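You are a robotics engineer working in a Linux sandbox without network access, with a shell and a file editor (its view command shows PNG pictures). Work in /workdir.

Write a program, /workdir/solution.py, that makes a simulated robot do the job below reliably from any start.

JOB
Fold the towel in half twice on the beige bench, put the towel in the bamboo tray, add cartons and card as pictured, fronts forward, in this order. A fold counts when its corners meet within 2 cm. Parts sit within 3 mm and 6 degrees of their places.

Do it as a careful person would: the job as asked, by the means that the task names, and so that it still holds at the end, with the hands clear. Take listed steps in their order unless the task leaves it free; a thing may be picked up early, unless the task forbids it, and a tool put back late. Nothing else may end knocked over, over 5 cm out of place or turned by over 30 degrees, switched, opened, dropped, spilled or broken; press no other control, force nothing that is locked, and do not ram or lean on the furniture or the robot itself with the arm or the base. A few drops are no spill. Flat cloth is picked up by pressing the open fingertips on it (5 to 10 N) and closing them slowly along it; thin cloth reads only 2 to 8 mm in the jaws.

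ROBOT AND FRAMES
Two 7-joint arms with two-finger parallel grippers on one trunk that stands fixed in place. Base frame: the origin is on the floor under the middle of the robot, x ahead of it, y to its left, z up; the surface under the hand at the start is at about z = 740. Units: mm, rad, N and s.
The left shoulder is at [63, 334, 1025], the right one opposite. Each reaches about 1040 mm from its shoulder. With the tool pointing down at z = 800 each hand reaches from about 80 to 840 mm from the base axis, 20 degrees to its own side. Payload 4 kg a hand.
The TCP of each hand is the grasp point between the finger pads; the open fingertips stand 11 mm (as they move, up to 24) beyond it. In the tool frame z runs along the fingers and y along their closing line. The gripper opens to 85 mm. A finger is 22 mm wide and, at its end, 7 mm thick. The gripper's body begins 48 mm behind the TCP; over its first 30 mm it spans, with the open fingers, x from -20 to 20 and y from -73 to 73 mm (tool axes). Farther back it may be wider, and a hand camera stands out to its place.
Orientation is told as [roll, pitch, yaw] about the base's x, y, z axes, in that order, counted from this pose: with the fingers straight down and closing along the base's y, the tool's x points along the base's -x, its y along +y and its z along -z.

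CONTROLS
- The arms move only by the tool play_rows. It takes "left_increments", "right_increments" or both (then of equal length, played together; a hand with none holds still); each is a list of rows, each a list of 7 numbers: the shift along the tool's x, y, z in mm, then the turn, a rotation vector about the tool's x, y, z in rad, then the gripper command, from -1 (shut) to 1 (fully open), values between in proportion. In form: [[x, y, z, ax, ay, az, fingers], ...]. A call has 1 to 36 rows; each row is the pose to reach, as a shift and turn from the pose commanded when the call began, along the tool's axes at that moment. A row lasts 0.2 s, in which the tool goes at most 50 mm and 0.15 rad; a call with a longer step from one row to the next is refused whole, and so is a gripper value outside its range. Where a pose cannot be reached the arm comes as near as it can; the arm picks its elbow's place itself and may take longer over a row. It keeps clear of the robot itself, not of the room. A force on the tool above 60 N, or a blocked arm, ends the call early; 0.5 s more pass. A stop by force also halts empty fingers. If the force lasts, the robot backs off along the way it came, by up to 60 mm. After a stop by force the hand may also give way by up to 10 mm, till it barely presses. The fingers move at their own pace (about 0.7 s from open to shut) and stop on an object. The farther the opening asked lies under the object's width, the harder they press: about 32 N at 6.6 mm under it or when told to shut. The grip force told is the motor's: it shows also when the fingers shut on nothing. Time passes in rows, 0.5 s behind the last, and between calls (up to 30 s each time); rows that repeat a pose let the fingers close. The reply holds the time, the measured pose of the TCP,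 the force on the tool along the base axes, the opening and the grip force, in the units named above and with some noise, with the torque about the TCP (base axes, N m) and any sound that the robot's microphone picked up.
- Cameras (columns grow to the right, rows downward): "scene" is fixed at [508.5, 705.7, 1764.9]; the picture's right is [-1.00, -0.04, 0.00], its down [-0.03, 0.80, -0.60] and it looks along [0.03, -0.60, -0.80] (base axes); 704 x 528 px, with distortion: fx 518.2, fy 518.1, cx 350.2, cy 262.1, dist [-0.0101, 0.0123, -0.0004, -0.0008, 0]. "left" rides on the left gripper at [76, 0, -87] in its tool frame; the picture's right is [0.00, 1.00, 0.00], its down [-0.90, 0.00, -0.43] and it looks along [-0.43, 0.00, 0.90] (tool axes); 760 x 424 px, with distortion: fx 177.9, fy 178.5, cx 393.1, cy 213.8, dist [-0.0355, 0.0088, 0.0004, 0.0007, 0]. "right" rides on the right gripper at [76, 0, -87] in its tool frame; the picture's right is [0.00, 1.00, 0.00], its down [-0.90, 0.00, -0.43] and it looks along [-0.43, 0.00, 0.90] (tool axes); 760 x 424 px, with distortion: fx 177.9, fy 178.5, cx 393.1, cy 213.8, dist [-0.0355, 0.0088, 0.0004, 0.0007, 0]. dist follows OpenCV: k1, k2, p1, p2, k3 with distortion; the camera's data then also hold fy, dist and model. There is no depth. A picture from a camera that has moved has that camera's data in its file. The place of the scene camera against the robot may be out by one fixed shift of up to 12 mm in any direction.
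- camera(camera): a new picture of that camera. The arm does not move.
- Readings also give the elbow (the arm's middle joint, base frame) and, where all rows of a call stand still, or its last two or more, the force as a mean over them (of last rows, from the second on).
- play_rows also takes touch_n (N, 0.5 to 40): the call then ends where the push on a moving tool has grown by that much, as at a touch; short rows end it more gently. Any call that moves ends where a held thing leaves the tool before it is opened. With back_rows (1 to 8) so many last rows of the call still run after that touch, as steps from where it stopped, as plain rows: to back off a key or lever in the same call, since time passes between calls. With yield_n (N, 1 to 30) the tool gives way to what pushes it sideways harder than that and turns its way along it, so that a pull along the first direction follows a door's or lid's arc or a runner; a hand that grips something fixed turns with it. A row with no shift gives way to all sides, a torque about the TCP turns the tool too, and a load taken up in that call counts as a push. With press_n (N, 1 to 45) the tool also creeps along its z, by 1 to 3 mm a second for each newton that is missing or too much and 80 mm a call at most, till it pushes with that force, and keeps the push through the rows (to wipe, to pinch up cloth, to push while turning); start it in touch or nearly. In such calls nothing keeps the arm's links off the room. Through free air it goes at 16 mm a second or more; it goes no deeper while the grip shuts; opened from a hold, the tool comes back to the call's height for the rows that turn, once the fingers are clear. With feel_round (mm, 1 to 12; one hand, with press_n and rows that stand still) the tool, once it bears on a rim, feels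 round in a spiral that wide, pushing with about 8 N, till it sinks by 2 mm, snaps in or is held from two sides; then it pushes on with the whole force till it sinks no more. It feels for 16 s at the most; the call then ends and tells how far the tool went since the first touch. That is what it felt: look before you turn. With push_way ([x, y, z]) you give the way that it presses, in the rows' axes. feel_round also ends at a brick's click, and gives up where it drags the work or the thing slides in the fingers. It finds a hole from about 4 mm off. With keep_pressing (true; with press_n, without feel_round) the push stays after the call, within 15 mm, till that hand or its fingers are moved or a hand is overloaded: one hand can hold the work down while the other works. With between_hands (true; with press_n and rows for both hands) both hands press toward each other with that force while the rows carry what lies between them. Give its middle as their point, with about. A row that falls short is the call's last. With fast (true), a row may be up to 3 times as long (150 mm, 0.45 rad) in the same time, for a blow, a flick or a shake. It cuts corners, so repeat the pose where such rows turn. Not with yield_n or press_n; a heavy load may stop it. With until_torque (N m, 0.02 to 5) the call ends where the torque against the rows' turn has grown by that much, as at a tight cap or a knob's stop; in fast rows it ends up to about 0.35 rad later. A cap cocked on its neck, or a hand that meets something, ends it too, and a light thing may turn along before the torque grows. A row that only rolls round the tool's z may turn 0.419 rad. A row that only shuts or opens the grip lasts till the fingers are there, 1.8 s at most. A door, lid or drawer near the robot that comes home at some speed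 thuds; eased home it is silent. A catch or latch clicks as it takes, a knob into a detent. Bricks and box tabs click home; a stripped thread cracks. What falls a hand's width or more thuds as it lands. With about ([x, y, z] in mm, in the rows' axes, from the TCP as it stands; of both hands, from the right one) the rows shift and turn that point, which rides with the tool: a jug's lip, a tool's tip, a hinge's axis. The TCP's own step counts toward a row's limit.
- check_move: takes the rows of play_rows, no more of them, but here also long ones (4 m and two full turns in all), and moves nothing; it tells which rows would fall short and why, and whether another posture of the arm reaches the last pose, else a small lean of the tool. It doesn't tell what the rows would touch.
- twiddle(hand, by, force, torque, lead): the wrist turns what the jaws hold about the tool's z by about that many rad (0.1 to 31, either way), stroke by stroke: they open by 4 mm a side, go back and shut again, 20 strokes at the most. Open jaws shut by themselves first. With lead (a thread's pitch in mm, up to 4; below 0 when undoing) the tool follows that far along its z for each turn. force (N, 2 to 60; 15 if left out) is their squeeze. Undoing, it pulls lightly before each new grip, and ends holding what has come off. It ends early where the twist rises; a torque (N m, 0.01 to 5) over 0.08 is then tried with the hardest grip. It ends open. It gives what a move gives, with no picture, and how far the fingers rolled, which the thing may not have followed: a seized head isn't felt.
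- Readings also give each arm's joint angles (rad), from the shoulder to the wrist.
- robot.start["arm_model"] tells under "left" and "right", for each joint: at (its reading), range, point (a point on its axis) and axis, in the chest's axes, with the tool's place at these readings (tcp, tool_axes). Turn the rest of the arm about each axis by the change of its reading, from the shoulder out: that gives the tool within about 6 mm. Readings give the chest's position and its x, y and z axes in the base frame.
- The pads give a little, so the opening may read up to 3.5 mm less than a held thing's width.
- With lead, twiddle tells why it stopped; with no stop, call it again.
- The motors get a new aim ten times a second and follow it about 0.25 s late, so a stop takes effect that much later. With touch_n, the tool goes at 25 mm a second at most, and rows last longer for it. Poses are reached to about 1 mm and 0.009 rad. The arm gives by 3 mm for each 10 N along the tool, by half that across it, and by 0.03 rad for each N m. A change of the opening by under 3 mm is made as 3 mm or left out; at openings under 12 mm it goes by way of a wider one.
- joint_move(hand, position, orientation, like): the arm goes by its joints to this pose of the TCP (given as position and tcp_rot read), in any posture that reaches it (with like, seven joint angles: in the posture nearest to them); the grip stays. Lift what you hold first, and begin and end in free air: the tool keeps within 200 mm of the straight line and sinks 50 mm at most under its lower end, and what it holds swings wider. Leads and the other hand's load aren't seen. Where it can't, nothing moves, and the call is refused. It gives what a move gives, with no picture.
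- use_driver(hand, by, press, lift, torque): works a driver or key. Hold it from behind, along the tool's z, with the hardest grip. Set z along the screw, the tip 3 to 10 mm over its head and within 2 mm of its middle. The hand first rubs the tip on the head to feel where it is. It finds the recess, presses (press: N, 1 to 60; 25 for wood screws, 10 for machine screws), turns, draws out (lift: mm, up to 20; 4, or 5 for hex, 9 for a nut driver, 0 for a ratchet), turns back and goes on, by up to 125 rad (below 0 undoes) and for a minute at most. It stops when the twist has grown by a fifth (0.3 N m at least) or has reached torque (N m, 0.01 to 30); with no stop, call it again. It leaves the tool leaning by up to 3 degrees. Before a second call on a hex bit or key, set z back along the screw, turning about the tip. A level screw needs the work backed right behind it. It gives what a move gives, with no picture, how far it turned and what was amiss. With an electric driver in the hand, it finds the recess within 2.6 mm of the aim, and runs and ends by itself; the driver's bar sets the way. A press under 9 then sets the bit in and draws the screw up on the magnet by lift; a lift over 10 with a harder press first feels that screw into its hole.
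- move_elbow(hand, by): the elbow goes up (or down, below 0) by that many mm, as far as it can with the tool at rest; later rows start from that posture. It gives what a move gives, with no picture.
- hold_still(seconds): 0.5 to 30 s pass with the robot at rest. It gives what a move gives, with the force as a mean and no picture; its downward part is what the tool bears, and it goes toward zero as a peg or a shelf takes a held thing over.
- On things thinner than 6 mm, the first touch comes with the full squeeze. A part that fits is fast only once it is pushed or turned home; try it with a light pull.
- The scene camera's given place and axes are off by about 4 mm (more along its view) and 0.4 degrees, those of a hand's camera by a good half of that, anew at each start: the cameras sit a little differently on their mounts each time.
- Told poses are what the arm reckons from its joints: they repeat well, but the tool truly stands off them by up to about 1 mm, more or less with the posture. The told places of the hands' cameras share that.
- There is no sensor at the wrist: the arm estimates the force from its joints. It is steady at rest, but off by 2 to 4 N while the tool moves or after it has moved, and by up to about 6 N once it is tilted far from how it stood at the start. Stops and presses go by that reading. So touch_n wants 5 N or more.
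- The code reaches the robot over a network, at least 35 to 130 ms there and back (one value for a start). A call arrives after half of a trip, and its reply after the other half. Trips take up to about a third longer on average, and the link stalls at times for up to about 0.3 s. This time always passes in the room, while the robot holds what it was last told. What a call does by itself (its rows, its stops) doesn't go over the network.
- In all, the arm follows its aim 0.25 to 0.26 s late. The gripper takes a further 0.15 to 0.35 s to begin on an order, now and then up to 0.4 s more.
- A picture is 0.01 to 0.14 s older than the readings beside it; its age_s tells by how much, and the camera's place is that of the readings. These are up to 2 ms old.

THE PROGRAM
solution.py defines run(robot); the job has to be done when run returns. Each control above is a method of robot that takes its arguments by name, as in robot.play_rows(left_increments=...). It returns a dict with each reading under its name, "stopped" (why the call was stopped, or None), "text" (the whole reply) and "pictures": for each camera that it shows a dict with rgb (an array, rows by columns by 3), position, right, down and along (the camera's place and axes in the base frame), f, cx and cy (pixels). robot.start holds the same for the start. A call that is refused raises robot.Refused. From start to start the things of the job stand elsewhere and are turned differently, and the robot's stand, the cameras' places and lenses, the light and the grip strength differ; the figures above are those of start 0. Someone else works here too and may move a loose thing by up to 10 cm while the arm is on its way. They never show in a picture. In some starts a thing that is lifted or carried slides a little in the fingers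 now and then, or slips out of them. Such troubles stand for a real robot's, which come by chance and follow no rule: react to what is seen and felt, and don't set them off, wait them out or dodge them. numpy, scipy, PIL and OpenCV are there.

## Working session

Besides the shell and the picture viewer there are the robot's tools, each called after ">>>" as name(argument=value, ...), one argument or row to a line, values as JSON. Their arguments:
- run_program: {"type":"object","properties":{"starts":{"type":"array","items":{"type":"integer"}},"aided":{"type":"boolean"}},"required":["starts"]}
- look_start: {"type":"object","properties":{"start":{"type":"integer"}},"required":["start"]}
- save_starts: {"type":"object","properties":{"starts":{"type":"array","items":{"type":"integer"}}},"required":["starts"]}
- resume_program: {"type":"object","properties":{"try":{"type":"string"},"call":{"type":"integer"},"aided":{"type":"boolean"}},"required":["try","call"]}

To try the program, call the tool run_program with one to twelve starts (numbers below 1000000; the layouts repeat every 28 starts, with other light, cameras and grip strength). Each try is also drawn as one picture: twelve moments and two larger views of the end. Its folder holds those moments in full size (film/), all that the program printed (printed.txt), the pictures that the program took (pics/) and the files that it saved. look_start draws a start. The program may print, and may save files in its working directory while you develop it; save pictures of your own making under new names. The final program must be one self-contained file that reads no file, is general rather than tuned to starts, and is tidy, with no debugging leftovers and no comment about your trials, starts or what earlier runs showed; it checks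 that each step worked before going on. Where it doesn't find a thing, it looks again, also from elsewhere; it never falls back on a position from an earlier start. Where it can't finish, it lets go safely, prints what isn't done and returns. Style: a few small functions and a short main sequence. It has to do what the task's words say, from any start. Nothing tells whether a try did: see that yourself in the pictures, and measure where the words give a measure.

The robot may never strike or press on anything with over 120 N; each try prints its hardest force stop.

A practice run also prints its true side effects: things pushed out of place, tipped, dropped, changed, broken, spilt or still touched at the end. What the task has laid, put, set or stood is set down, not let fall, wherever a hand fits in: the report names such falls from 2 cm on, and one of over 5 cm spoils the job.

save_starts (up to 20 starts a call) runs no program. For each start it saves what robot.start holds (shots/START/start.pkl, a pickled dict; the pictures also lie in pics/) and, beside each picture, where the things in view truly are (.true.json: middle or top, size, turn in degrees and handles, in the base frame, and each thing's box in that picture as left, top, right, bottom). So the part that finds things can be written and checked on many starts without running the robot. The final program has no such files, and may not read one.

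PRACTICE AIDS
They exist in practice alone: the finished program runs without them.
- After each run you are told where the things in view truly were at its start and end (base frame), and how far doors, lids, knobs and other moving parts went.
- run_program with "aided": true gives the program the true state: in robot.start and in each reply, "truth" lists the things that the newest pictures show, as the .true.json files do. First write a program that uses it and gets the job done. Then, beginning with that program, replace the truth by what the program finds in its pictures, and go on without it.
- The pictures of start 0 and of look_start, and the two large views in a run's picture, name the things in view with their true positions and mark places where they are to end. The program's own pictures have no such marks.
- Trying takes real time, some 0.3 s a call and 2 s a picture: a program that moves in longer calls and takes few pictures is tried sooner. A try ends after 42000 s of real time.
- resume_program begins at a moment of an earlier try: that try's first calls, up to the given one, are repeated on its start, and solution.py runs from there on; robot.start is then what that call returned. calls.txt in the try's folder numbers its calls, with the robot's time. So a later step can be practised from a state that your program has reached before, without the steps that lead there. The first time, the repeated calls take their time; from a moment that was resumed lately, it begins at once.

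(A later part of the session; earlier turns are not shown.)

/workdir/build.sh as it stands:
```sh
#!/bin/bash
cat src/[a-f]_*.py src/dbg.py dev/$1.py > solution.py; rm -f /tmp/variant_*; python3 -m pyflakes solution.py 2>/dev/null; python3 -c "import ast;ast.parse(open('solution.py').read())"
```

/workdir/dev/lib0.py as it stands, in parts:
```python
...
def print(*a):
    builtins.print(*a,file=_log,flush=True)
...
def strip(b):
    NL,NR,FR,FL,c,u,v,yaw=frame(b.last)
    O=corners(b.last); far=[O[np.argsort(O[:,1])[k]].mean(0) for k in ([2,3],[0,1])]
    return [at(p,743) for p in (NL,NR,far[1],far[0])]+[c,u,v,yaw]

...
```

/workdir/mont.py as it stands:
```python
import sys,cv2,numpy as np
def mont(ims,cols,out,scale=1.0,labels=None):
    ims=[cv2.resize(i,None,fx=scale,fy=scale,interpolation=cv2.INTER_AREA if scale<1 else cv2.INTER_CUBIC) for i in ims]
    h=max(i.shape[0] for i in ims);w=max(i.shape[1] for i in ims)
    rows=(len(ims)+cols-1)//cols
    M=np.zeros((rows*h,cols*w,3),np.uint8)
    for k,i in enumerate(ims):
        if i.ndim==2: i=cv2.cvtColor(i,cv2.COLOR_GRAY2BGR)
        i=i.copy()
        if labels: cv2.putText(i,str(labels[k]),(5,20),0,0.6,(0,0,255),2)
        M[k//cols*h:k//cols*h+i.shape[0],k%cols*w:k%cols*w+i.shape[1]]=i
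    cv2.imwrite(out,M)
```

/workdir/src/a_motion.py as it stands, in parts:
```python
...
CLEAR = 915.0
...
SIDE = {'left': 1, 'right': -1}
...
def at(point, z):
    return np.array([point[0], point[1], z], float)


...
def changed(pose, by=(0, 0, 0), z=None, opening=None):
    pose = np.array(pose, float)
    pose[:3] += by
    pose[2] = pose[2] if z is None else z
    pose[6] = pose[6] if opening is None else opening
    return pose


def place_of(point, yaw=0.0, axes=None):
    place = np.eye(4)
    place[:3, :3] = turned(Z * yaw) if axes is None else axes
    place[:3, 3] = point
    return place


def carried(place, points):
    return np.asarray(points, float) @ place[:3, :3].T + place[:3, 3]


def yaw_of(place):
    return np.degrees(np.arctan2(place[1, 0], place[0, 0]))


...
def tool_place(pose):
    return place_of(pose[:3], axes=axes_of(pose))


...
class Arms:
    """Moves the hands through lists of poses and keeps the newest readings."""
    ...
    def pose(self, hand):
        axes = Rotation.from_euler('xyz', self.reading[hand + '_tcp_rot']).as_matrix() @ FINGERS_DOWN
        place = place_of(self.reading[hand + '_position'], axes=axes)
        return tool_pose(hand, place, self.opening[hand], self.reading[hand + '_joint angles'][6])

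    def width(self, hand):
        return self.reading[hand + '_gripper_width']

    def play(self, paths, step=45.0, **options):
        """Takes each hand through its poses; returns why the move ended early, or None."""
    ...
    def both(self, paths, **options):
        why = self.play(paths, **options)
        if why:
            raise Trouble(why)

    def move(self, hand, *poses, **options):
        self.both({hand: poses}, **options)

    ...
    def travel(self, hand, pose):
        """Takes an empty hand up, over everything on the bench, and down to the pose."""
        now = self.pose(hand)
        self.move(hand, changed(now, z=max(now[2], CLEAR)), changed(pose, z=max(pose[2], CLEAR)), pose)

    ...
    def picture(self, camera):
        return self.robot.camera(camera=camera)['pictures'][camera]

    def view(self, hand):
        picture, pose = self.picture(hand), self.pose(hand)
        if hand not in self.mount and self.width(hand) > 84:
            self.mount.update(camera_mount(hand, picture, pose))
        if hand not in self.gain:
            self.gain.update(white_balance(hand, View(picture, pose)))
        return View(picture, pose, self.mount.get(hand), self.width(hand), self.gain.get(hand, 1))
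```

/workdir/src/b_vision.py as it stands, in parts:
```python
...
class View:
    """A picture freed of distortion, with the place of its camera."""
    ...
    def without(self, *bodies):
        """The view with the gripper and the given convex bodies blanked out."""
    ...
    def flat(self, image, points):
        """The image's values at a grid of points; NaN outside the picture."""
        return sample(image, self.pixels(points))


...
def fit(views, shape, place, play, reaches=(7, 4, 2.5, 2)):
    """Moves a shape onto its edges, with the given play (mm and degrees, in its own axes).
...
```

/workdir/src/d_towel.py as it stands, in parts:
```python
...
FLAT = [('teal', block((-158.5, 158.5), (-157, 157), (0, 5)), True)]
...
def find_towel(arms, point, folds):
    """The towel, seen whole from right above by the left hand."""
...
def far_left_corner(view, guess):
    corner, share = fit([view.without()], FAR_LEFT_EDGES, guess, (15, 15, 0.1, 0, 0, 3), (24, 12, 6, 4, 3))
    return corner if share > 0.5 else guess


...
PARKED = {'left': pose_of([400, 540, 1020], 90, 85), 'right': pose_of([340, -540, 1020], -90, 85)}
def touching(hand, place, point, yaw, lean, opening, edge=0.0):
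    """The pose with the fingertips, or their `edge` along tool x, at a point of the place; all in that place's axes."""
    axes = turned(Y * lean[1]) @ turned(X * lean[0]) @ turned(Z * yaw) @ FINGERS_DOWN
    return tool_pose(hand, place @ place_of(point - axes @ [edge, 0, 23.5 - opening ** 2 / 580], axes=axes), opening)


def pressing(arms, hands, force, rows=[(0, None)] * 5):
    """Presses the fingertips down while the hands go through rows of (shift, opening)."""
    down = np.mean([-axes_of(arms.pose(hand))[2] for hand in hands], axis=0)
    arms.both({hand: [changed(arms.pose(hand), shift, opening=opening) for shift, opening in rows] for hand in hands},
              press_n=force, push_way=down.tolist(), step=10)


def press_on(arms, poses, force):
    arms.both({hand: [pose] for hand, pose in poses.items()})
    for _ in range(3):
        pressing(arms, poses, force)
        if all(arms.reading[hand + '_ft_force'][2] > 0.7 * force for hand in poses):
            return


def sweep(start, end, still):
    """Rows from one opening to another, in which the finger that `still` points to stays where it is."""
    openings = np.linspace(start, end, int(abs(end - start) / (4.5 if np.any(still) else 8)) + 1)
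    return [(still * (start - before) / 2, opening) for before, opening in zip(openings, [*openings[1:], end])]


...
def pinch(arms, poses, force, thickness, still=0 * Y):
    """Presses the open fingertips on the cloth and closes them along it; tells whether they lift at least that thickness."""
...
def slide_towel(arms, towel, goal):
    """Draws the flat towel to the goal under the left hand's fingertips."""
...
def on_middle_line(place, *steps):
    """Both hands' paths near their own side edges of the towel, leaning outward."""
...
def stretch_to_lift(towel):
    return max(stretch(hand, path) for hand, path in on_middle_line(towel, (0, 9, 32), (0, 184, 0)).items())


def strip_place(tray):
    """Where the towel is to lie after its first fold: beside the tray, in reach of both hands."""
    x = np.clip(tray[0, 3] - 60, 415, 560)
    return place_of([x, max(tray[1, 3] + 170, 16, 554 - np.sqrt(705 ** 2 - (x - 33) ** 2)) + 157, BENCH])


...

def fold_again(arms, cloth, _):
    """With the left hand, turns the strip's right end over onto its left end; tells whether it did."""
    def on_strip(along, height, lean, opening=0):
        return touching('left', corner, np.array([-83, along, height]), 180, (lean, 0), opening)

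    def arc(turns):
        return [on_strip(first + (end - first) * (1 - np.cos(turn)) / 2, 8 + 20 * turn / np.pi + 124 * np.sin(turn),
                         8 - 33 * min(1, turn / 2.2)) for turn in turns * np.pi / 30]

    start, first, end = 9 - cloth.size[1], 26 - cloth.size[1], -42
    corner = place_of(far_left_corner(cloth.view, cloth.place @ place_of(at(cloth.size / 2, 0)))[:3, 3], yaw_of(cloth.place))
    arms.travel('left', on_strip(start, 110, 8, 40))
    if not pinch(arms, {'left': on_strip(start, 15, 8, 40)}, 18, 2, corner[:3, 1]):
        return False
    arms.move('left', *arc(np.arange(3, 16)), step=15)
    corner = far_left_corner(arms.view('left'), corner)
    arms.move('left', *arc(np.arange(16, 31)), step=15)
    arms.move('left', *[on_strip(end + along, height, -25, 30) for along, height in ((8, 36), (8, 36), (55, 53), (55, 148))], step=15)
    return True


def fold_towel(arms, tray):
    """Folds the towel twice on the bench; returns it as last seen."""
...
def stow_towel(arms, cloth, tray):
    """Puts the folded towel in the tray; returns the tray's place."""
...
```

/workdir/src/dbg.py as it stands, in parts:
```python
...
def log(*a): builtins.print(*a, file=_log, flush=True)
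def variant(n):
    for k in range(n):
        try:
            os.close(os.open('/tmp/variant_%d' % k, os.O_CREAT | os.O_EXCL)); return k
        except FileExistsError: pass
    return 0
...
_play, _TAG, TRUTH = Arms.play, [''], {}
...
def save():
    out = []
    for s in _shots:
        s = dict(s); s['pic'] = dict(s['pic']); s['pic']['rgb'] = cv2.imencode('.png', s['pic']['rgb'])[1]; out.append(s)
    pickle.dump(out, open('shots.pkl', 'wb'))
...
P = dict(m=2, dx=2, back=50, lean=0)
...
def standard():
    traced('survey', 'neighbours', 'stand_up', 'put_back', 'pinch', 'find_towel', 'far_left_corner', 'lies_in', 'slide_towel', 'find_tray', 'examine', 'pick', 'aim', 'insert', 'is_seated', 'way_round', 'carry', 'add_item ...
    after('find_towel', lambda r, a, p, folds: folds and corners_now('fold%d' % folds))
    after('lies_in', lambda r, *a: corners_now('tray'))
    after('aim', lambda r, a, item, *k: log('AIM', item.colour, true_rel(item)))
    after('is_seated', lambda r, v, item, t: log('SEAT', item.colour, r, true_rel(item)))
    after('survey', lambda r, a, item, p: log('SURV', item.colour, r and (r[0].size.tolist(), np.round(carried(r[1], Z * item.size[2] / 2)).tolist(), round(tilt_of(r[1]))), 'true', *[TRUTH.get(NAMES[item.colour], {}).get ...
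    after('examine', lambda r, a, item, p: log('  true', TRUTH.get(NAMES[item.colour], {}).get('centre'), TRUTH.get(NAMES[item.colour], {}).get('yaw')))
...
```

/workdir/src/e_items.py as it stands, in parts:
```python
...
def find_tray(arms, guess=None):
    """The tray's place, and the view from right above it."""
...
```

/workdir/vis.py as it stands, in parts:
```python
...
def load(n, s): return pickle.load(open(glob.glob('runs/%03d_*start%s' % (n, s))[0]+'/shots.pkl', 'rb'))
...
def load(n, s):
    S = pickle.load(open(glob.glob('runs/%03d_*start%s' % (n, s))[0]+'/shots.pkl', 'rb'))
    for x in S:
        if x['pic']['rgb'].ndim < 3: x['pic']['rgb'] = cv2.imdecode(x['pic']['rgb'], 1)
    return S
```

View /workdir/v/a.png

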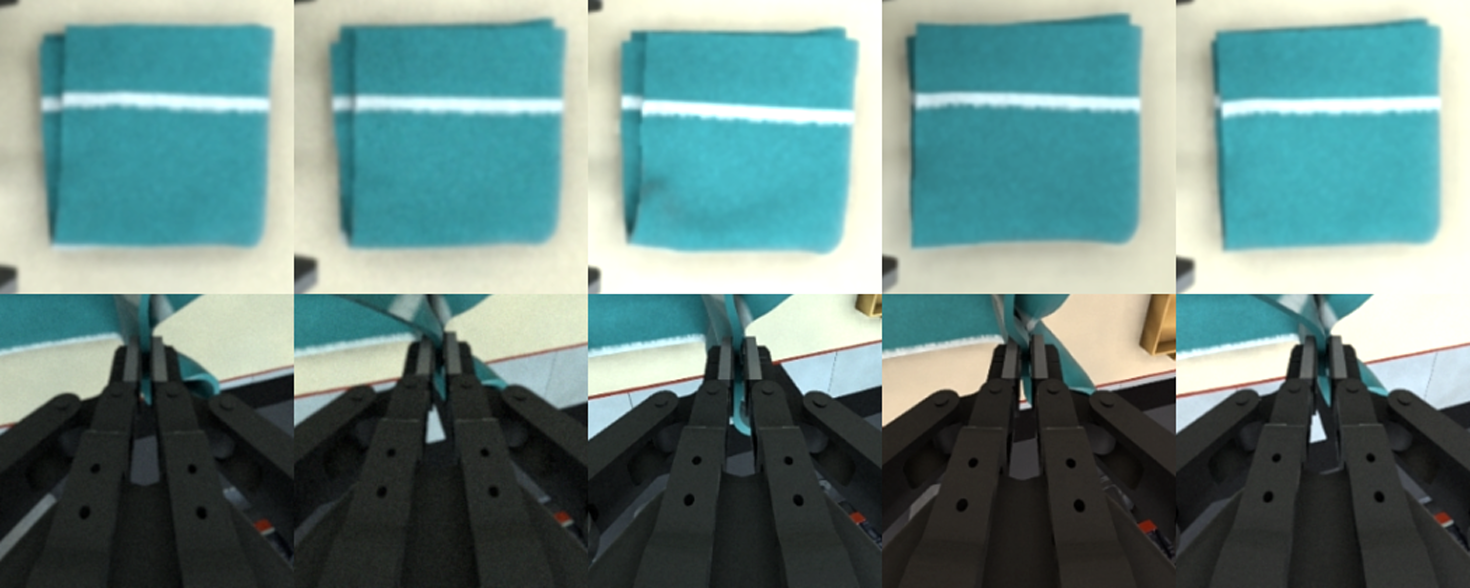

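```bash
cd /workdir && cat > t_o1.py <<'E'
import glob,re,ast,numpy as np,sys
np.set_printoptions(precision=2,suppress=True,linewidth=200)
def rows(ns):
  R=[]
  for n in ns:
    for f in sorted(glob.glob('runs/%03d_*/log.txt'%n)):
        L=open(f).read().split('\n')
        try:
            j=[k for k,l in enumerate(L) if l.startswith('GAP fold2')][0]; i=[k for k,l in enumerate(L[:j]) if l.startswith('GAP1')][-1]
        except IndexError: continue
        B=L[i:j+1]; C=[list(map(float,re.findall(r'-?[\d.]+',l))) for l in B if l.startswith('> far_left')]
        if len(C)!=2: continue
        O=np.array(ast.literal_eval(B[-1].split('rel ')[1].split(' top')[0]))
        r=ast.literal_eval(B[0].split('right ')[1].split(' left')[0]); size=float(L[i-1].split(',')[-1].strip(']'))
        M=[l for l in B if l.startswith('  [') and ' l [' in l]; k=[q for q,l in enumerate(M) if 'press_n' in l]
        w=lambda l:float(re.search(r'w=([\d.]+)',l)[1]); p=lambda l:ast.literal_eval(re.search(r' l (\[.*?\])',l)[1]); F=lambda l:ast.literal_eval(re.search(r'F=(\[.*?\])',l)[1])
        a,b,c,d=M[k[-1]-1],M[k[-1]],M[k[-1]+1],M[k[-1]+2]
        R.append([n,int(f.split('start')[1].split('/')[0]),O[1,1],O[2,1],O[2,1]-O[1,1]+r[1],O[1,2],C[1][1]-C[0][1],w(b),w(c),w(d),p(b)[2],p(b)[1]-p(a)[1],p(c)[1]-p(b)[1],F(b)[1],F(b)[2],F(a)[2],size,r[1],r[0]])
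  return np.array(R)
if __name__=='__main__':
  R=rows([28,29,31,33,40,41]); names='n s O1 O2 wrap z1 drag wpinch wlift warc zpinch dyclose dylift Fy Fz Fz0 size shift fx'.split()
  print(len(R))
  for k in range(5,len(names)): print(names[k],R[:,k].mean().round(1),R[:,k].std().round(1),'r(O1) %.2f r(O2) %.2f r(wrap) %.2f'%tuple(np.corrcoef(R[:,k],R[:,q])[0,1] for q in (2,3,4)))
  print('O1',R[:,2].mean(),R[:,2].std(),'O2',R[:,3].mean(),R[:,3].std(),'wrap',R[:,4].mean(),R[:,4].std())
  for r in R[np.argsort(R[:,2])][[*range(10),*range(-8,0)]]: print(' '.join('%g'%v for v in np.round(r,1)))
E
python3 t_o1.py
```

```text
66
z1 23.0 1.8 r(O1) 0.62 r(O2) 0.39 r(wrap) -0.59
drag -9.4 4.7 r(O1) -0.23 r(O2) -0.12 r(wrap) 0.22
wpinch 7.2 0.6 r(O1) 0.14 r(O2) 0.01 r(wrap) -0.24
wlift 5.4 0.7 r(O1) 0.19 r(O2) 0.08 r(wrap) -0.23
warc 5.0 0.7 r(O1) 0.13 r(O2) 0.04 r(wrap) -0.15
zpinch 767.9 0.3 r(O1) -0.16 r(O2) -0.10 r(wrap) 0.11
dyclose 12.7 4.5 r(O1) -0.15 r(O2) 0.02 r(wrap) 0.19
dylift 4.0 2.1 r(O1) -0.13 r(O2) 0.03 r(wrap) 0.19
Fy -3.1 3.1 r(O1) 0.14 r(O2) -0.05 r(wrap) -0.18
Fz 18.0 1.0 r(O1) 0.07 r(O2) 0.07 r(wrap) -0.06
Fz0 16.4 1.1 r(O1) 0.10 r(O2) 0.01 r(wrap) -0.13
size 326.1 1.3 r(O1) -0.08 r(O2) -0.17 r(wrap) 0.13
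shift 7.7 1.2 r(O1) 0.37 r(O2) 0.20 r(wrap) -0.11
fx 5.7 2.0 r(O1) -0.26 r(O2) -0.29 r(wrap) 0.19
O1 -1.106060606060606 6.033062411158446 O2 10.878787878787879 2.873679678460794 wrap 19.727272727272727 3.9754757845443636
31 48 -15 11 33 21 -6.1 6.7 5.3 4.8 768 14 5 -6.7 17.6 16.5 326 7 6
31 51 -11 8 25 21 -7.1 7.6 6.1 6.1 768 16 4 -4.2 17.1 14.8 327 6 10
41 581 -11 8 26 21 -8.2 6.5 4.7 4 768 15 5 -6.6 17.5 15.7 325 7 4
28 7 -10 11 29 22 -20 7.3 4.4 4.4 768 2 1 4 17.9 15.5 327 8 6
29 13 -9 5 21 22 -6.9 6 5.2 4.7 768 15 5 -2.8 18.6 16.8 326 7 9
41 588 -9 10 24 21 -6 6.8 5.2 5.2 768 15 5 -4.6 18.4 17.3 324 5 8
41 566 -8 6 19 22 -6.3 8.2 5.9 5.9 768 15 5 -4.1 19.2 17 326 5 4
28 1 -8 5 21 21 -15.4 6.4 4.4 4.4 768 3 0 3 18 17.1 327 8 8
28 8 -8 5 20 22 -15.7 8 4.8 4.4 768 4 -1 3.2 19.3 17.1 324 7 10
33 566 -7 9 24 21 -7 7.4 5.9 4.3 768 15 5 -5.8 16.2 14.2 328 8 5
31 43 7 16 18 23 -6.5 6.1 4.8 4.8 768 15 5 -4.2 16.9 16.9 326 9 4
28 2 7 11 14 25 -17.8 6.8 5.1 4.8 768 5 -1 2.7 17.6 15.9 327 10 6
31 40 8 16 17 23 -6.8 6.8 5.2 4.4 767 15 5 -4.6 17.8 16.7 326 9 3
29 17 9 14 14 25 -7.4 6.8 5.1 5.1 767 14 6 -3.5 17.5 14.9 326 9 7
31 47 9 17 15 23 -7 7.6 5.2 4.8 768 14 5 -2.7 18.1 16.3 324 7 6
31 52 9 16 15 23 -6.7 7.5 6 4.7 768 14 6 -4.5 18.6 15.4 325 8 7
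28 6 10 14 13 26 -18.5 8.4 6.1 4.8 767 3 0 4.1 18.2 17.5 326 9 4
41 587 10 18 17 24 -9.3 7.2 5.2 5.2 768 16 3 -6.1 20.2 17.2 327 9 6
```

```bash
cd /workdir && cat > t_x.py <<'E'
from dv import *
from t_o1 import rows
R=rows([29,31,33,40,41]); R=R[np.argsort(R[:,2])]; ims=[]
for r in R:
    S=load(int(r[0]),int(r[1])); x=[x for x in S if 'fold_again' in x['tag']][-1]; p=x['pic']
    v=View(p,x['pose']['left']); tp=tool_place(x['pose']['left'])
    pts=carried(tp,np.stack(np.broadcast_arrays(11.,np.arange(-22,22,.6)[None,:],np.arange(60,-30,-.6)[:,None]),-1))
    im=np.nan_to_num(v.flat(v.rgb,pts))[...,::-1]; im=(255*(im/255)**.7).clip(0,255).astype('u1').copy()
    cv2.putText(im,'%d'%r[2],(2,145),0,.45,(0,255,255),1); ims.append(im)
ims+= [ims[0]*0]*(-len(ims)%18)
cv2.imwrite('v/a.png',np.vstack([np.hstack(ims[k:k+18]) for k in range(0,len(ims),18)]))
E
python3 t_x.py
```

```text
(no output)
```

View /workdir/v/a.png

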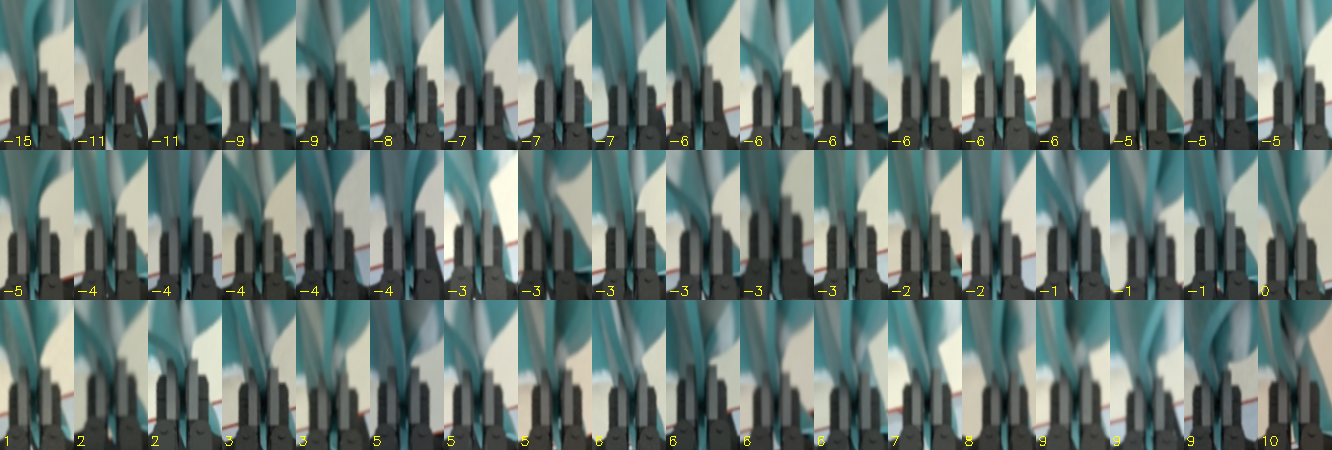

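```bash
cd /workdir && ls -lt --time-style=+%H:%M dev | awk '{print $5,$6,$7}' | tr '\n' ';'; echo; for n in $(seq 4 32); do d=$(ls -d runs/$(printf %03d $n)_* | head -1); echo -n "$n: "; grep -A1 -E '^def (fold_again|fold2|fold_second|second_fold|fold_twice|f2[a-z_]*)\(' $d/solution.py | grep -E '"""|^def' | cut -c1-130 | tr '\n' ' '; echo; done | uniq -f1
```

```text
  ;1456 08:20 drop.py;6963 08:16 a_motion_v3.py;13573 08:16 e_items_v3.py;7533 08:16 c_things_v3.py;6270 07:49 c_things_v2.py;9974 07:49 e_items_v2.py;326 07:16 it.py;424 07:14 s2.py;903 06:49 s1.py;12420 06:16 d_towel_v6.py;1955 06:00 h3.py;683 05:43 h2.py;629 05:28 tw.py;11589 05:10 d_towel_v5.py;3758 04:24 h1.py;3661 04:24 xfer.py;59 04:00 full.py;9179 03:58 e_items_v1.py;9846 03:58 d_towel_v4.py;2009 03:38 g7.py;2546 03:22 g6.py;2475 03:00 g5.py;9265 02:20 d_towel_v3.py;3076 02:03 g4.py;1817 01:30 g3.py;6611 01:28 d_towel_v2.py;2218 00:58 g2.py;7481 00:58 d_towel_v1.py;1704 00:44 g1.py;421 00:20 f2.py;2803 23:53 f1.py;2489 23:34 e10.py;11408 23:34 lib0.py;3068 23:06 e9.py;2758 22:35 e8.py;3503 22:13 e7.py;1940 22:01 e6.py;2063 21:48 e5.py;2626 21:38 e4.py;2414 21:32 e3.py;1850 21:26 e2.py;1444 21:23 e1.py;
4: 
17: def fold_again(arms, strip, length):     """With the left hand, turns the strip's right end over onto its left end.""" 
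18: 
19: def fold_again(arms, strip, length):     """With the left hand, turns the strip's right end over onto its left end.""" 
26: def fold_again(arms, strip, view):     """With the left hand, turns the strip's right end over onto its left end.""" 
27: def fold_again(arms, cloth, _):     """With the left hand, turns the strip's right end over onto its left end; tells whether it did.""" 
```

```bash
cd /workdir && for f in e5 e7 e9 g1 g4 g6 g7 h1 h3; do echo "--- $f: $(grep -E '^def |#' dev/$f.py | cut -c1-110 | tr '\n' ' ' | cut -c1-420)"; done; cat dev/e7.py | cut -c1-200
```

```text
--- e5: def run(robot): 
--- e7: def run(robot): 
--- e9: def run(robot): 
--- g1: def show(c): log('cloth', c.place[:2,3], '%.1f'%yaw_of(c.place), c.size, '%.2f'%c.fill, c.whole); return c def run(robot): 
--- g4: def show(c): log('cloth', c.place[:2,3], '%.1f'%yaw_of(c.place), c.size, '%.2f'%c.fill, c.whole); return c def first_fold(a):         log('# slide',far,home); slide_towel(a,towel,home); spot=home def scoop_trial(a,strip,length,par,k): def run(robot): 
--- g6: def show(c): log('cloth', c.place[:2,3], '%.1f'%yaw_of(c.place), c.size, '%.2f'%c.fill, c.whole); return c def first_fold(a):         log('# slide',far,home); slide_towel(a,towel,home); spot=home def run(robot):     log('# par',P['phi'],P['W2'],P['be'])         t0=tray; tray,v=find_tray(a,tray); c=show(Cloth(v,20)); corners_now('tray'); log('# in tray',carried(n 
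--- g7: def show(c): log('cloth', c.place[:2,3], '%.1f'%yaw_of(c.place), c.size, '%.2f'%c.fill, c.whole); return c def first_fold(a):         log('# slide',far,home); slide_towel(a,towel,home); spot=home def run(robot):     log('# par',P['phi'],P['q'],P['W'])         t0=tray; tray,v=find_tray(a,tray); c=show(Cloth(v,20)); corners_now('tray'); log('# in tray',carried(n 
--- h1: def rel_now(a, yaw, pic=True): def fmt_rel(R): return ' '.join('%d,%d' % (round(r[0]), round(r[1])) for r in R) def shifted_press(a, force, openings, shifts, way): def transfer(a, cloth, dst, out, p): def xrun(robot, variants, n=5): def run(robot): xrun(robot, [dict(), dict(asym=1, rasym=1), dict(rasym=1), dict(yaw=-90, q=35)]) 
--- h3: def trun(robot, variants):     P.update(a=29, W=40, F=18, lean=8, k=1, end=-44, off=-79, path=[(125, 72), (85, 30), (16, 21)]); P.update( def rel_now(a): def run(robot): 
def run(robot):
    t00=time.time()
    b = Bot(robot); S = robot.start; V=variant(12)
    print('variant',V,time.ctime())
    tray=np.array(thing(S,'bamboo tray','top')['top'])
    fold1(b)
    NL,NR,FR,FL,c,u,v,yaw=frame(b.last)
    O=corners(b.last); far=[O[np.argsort(O[:,1])[k]].mean(0) for k in ([2,3],[0,1])]
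    NL,NR,FL,FR=[at(p,743) for p in (NL,NR,far[0],far[1])]
    h='left'
    b.play({'right':b.line('right',[330,-520,1000],ori(-90,0),85)})
    e0=(NL+FL)/2; e1=(NR+FR)/2; L=np.linalg.norm(e1-e0)
    if V<6:
        W,F,al,be,off=[(40,8,45,35,0),(40,8,45,35,0),(40,8,45,35,10),(40,8,45,35,-10),(40,8,45,45,0),(40,8,55,35,0)][V]
        R0=ori(yaw+90); e0=e0+u*off; e1=e1+u*off
        def tcp(pc,R): return pc-R@[-11,0,23.5]
        pc=at(e0-v*12,746); R=turn(u,-al,R0)
        grab(b,h,pc,R,W,F,(-11,0,23.5))
        Lp=L-24-20
        def arc(t):
            R=turn(u,-al+(al+be)*min(1,t/2.2),R0)
            return tcp(at(pc-v*Lp/2*(1-np.cos(t)),748+(Lp/2-10)*np.sin(t)),R),R,0
        R=turn(u,be,R0); end=tcp(at(e1+v*(12+15+26),785),R)
        path=[arc(t) for t in np.linspace(0.1,2.5,19)]
        b.play({h:path+b.line(h,end,R,step=15,frm=path[-1])}); b.show('lay',[h]); gap(b,'lay2')
        b.play({h:b.line(h,g=50,n=1)})
        b.go(h,b.cmd[h][0]+[0,0,100]-v*50,step=30)
    else:
        W,tl,off=[(42,70,0),(42,70,0),(50,70,0),(42,55,0),(42,80,0),(42,70,20)][V-6]
        R0=ori(yaw+180); pc=at((e0+e1)/2+u*off,748)
        b.go(h,at(pc,900),ori(yaw+135)); b.go(h,at(pc,900),R0)
        grab(b,h,pc,R0,W)
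        R=turn(u,-tl,R0)
        b.play({h:via(b,h,[(at(pc,935),R0),(at(pc-v*130,925),R)],30)}); b.show('tilt',[h]); gap(b,'hang')
        b.play({h:via(b,h,[(at(pc-v*110,890),R),(at(pc-v*50,865),R),(at(pc-v*10,845),R),(at(pc+v*100,788),R)],18)}); b.show('lay',[h]); gap(b,'lay2')
        b.play({h:b.line(h,g=28,n=1)})
        b.play({h:via(b,h,[(at(pc+v*150,795),R),(at(pc+v*150,900),R),(at(pc+v*50,900),R0),(at(pc+v*50,900),ori(yaw+90))],30)})
    gap(b,'end2')
    NL,NR,FR,FL,c,u,v,yaw=frame(b.last)
    b.go(h,at(c-v*60,880),ori(yaw+90),85); b.pic('left','end2')
    T=V%6; X=np.array([1.,0,0]); Y=np.array([0,1.,0])
    if T in (0,1,2):
        W=[70,55,70][T]; dy=90 if T<2 else 180
        inn=20 if T<2 else 45
        pc=at((NR+FR)/2+v*inn,762); R=ori(yaw+dy); b.go(h,at(pc,900),ori(yaw+(90+dy)/2))
        grab(b,h,pc,R,W,10); z=b.cmd[h][0][2]; gap(b,'pinch3')
        goal=tray-Y*(80-inn); R1=ori(dy)
        b.play({h:via(b,h,[(at(pc,860),R),(at(tray+Y*150,860),R1),(at(goal,850),R1),(at(goal,z+12),R1)],20)}); b.show('in',[h]); gap(b,'in')
    elif T==3:
        W=80; pc=at(c,762); R=ori(yaw+90)
        grab(b,h,pc,R,W,10); z=b.cmd[h][0][2]; gap(b,'pinch3')
        R1=ori(90)
        b.play({h:via(b,h,[(at(pc,900),R),(at(tray,900),R1),(at(tray,z+12),R1)],20)}); b.show('in',[h]); gap(b,'in')
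    else:
        W=45; pc=at((NL+FL)/2-v*22,764); R=ori(yaw+90)
        if T==5: R=turn(u,-35,R)
        grab(b,h,pc,R,W,8,(-11 if T==5 else 0,0,23.5)); z=b.cmd[h][0][2]; gap(b,'pinch3')
        R1=turn(X,-35 if T==5 else 0,ori(90)); o=Y*(22 if T==5 else 0)
        b.play({h:via(b,h,[(at(pc-v*60,950),R),(at(tray-Y*100+o,950),R1),(at(tray-Y*95+o,905),R1),(at(tray-Y*50+o,875),R1),(at(tray+Y*65+o,z+12),R1)],20)}); b.show('in',[h]); gap(b,'in')
    b.play({h:b.line(h,g=W,n=2)})
    b.go(h,at(b.cmd[h][0],900),step=30)
    gap(b,'end3'); print('tray',tray)
    b.go(h,at(tray-Y*60,885),ori(90),85); b.pic('left','end3')
    b.save(); print(time.time()-t00)
```

```bash
cd /workdir && cat > dev/tw2.py <<'E'
def peek(a, tag):
    a.picture('left', 'peek'); O = np.array(TRUTH['towel']['own_corners'], float); p = a.pose('left')
    log('PEEK', tag, 'tcp', np.round(p[:3] - [*O[0, :2], 740]).astype(int).tolist(), (O[1:3] - [*O[0, :2], 740]).astype(int).tolist(), a.width('left'))
def fold_once(arms, cloth, tray):
    towel = fit([cloth.view.without()], FLAT, cloth.place, (10, 10, 0.1, 0, 0, 3))[0]
    if stretch_to_lift(towel) > 720:
        goals = [place_of(tray[:3, 3] + [x, y, 0], yaw_of(towel)) for x in (40, 20, 0) for y in (350, 330, 310)]
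        slide_towel(arms, towel, min(goals, key=lambda goal: max(stretch_to_lift(goal), 706))[:3, 3])
        return False
    arms.both(on_middle_line(towel, (0, 150, 85)))
    seen, share = fit([arms.view(hand).without() for hand in SIDE], FLAT, towel, (10, 10, 0.1, 0, 0, 3))
    if share < 0.45 or np.linalg.norm(seen[:3, 3] - towel[:3, 3]) > 12:
        return False
    if not pinch(arms, {hand: on_middle_line(seen, (P['x0'] + P['m'] * SIDE[hand], 9, 32, 0, P['tw']))[hand][0] for hand in SIDE}, 7, 1):
        return False
    strip = strip_place(tray)
    lift, swing = on_middle_line(seen, (0, 184, 0)), on_middle_line(strip, (260, 174, 0, 28))
    arms.both({hand: lift[hand] + swing[hand] for hand in SIDE}, step=35)
    arms.both(on_middle_line(strip, (210, 151, 0, 28), (160, 141, 0, 28), (125, 127, 0, 22), (90, 105, 0, 17), (-40, 16, 0, 10)), step=17)
    arms.both(on_middle_line(strip, (-40, 17, 30, 10), (-44, 38, 30)), step=14)
    arms.both({hand: [changed(arms.pose(hand), z=CLEAR)] for hand in SIDE})
    return True
def fold_again(arms, cloth, _):
    def on_strip(along, height, lean, opening=0):
        return touching('left', corner, np.array([P['off'], along, height]), 180, (lean, 0), opening)
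    def arc(turns):
        return [on_strip(first + (end - first) * (1 - np.cos(turn)) / 2, 8 + (P['h'] - 8) * turn / np.pi + P['R'] * np.sin(turn),
                         P['lean'] + (P['last'] - P['lean']) * min(1, turn / 2.2)) for turn in turns * np.pi / 30]
    start, end = P['a'] - P['W'] / 2 - cloth.size[1], P['end']; first = start + P['W'] / 2 - 3
    corner = place_of(far_left_corner(cloth.view, cloth.place @ place_of(at(cloth.size / 2, 0)))[:3, 3], yaw_of(cloth.place))
    arms.travel('left', on_strip(start, 110, P['lean'], P['W']))
    if not pinch(arms, {'left': on_strip(start, 15, P['lean'], P['W'])}, P['F'], 2, corner[:3, 1]):
        return False
    if P['peek']: peek(arms, 'lift')
    arms.move('left', *arc(np.arange(3, 16)), step=15)
    corner = far_left_corner(arms.view('left'), corner)
    if P['peek']: peek(arms, 'mid')
    arms.move('left', *arc(np.arange(16, 31)), step=15)
    if P['peek']: peek(arms, 'down')
    arms.move('left', *[on_strip(end + along, height, P['last'], 30) for along, height in P['out']], step=15)
    return True
def trun(robot, variants, extra=None):
    V = variant(12); log('variant', V); a = Arms(robot)
    P.update(x0=1, m=2, tw=-22, a=29, W=40, F=18, lean=8, last=-25, end=-42, off=-83, h=28, R=124, peek=0, out=((8, 36), (8, 36), (55, 53), (55, 148)))
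    P.update(variants[V % len(variants)]); log('# par', V % len(variants))
    try:
        a.move('left', PARKED['left'])
        tray = find_tray(a)[0]
        cloth = fold_towel(a, tray)
        if extra: extra(a, cloth, tray, V)
        else: stow_towel(a, cloth, tray)
    except Trouble as t: print('NOT DONE', t); log('! NOT DONE', t)
    except Exception: log('! CRASH', traceback.format_exc())
    finally: save()
standard()
E
cat > dev/k1.py <<'E'
def rel_now(a):
    a.picture('left', 'peek'); O = np.array(TRUTH['towel']['own_corners'], float); return O
def worm(a, cloth, F, W, inset, pull, lift):
    """pinch the top layer near its end (still finger at the end), pull, spread with the still finger at the crease"""
    pl = cloth.place; d = pl[:3, 1]
    def on(along, h, op): return touching('left', pl, np.array([0, cloth.size[1] / 2 - inset + along, h]), 180, (0, 0), op)
    a.travel('left', on(0, 100, W))
    press_on(a, {'left': on(0, 30, W)}, F)
    rows = sweep(W, 14, d)[:-1]
    pressing(a, ['left'], F, rows + [(d * (W - 14) / 2, 0), (d * (W - 5) / 2, 0)])
    p = a.pose('left')
    a.play({'left': [changed(p, by=Z * lift), changed(p, by=Z * lift + d * pull), changed(p, by=Z * 2 + d * pull)]}, step=6)
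    w = a.width('left')
    pressing(a, ['left'], 3); pressing(a, ['left'], 3, sweep(17, W + 4, -d))
    a.move('left', changed(a.pose('left'), z=CLEAR), step=30)
    return w
def extra(a, cloth, tray, V):
    for k in range(2):
        par = [(5, 24, 40, 0, 4), (5, 30, 40, 4, 10), (8, 24, 40, 4, 10), (3, 30, 40, 4, 10)][(V + k) % 4]
        O = np.array(TRUTH['towel']['own_corners'], float)
        w = worm(a, cloth, *par)
        cloth = find_towel(a, cloth.place[:2, 3], 2); Q = np.array(TRUTH['towel']['own_corners'], float)
        log('WORM', par, 'w', w, 'O2-O1 was', (O[2] - O[1])[1], 'dy', (Q - O)[:, 1].astype(int).tolist(), 'dx', (Q - O)[:, 0].astype(int).tolist(), 'z', int(Q[1, 2] - 740), TRUTH['towel']['top_z'])
def run(robot): trun(robot, [dict(peek=1, m=3.5, end=-37)], extra)
E
cat dev/tw2.py dev/k1.py > dev/cur.py; ./build.sh cur
```

```text
(no output)
```

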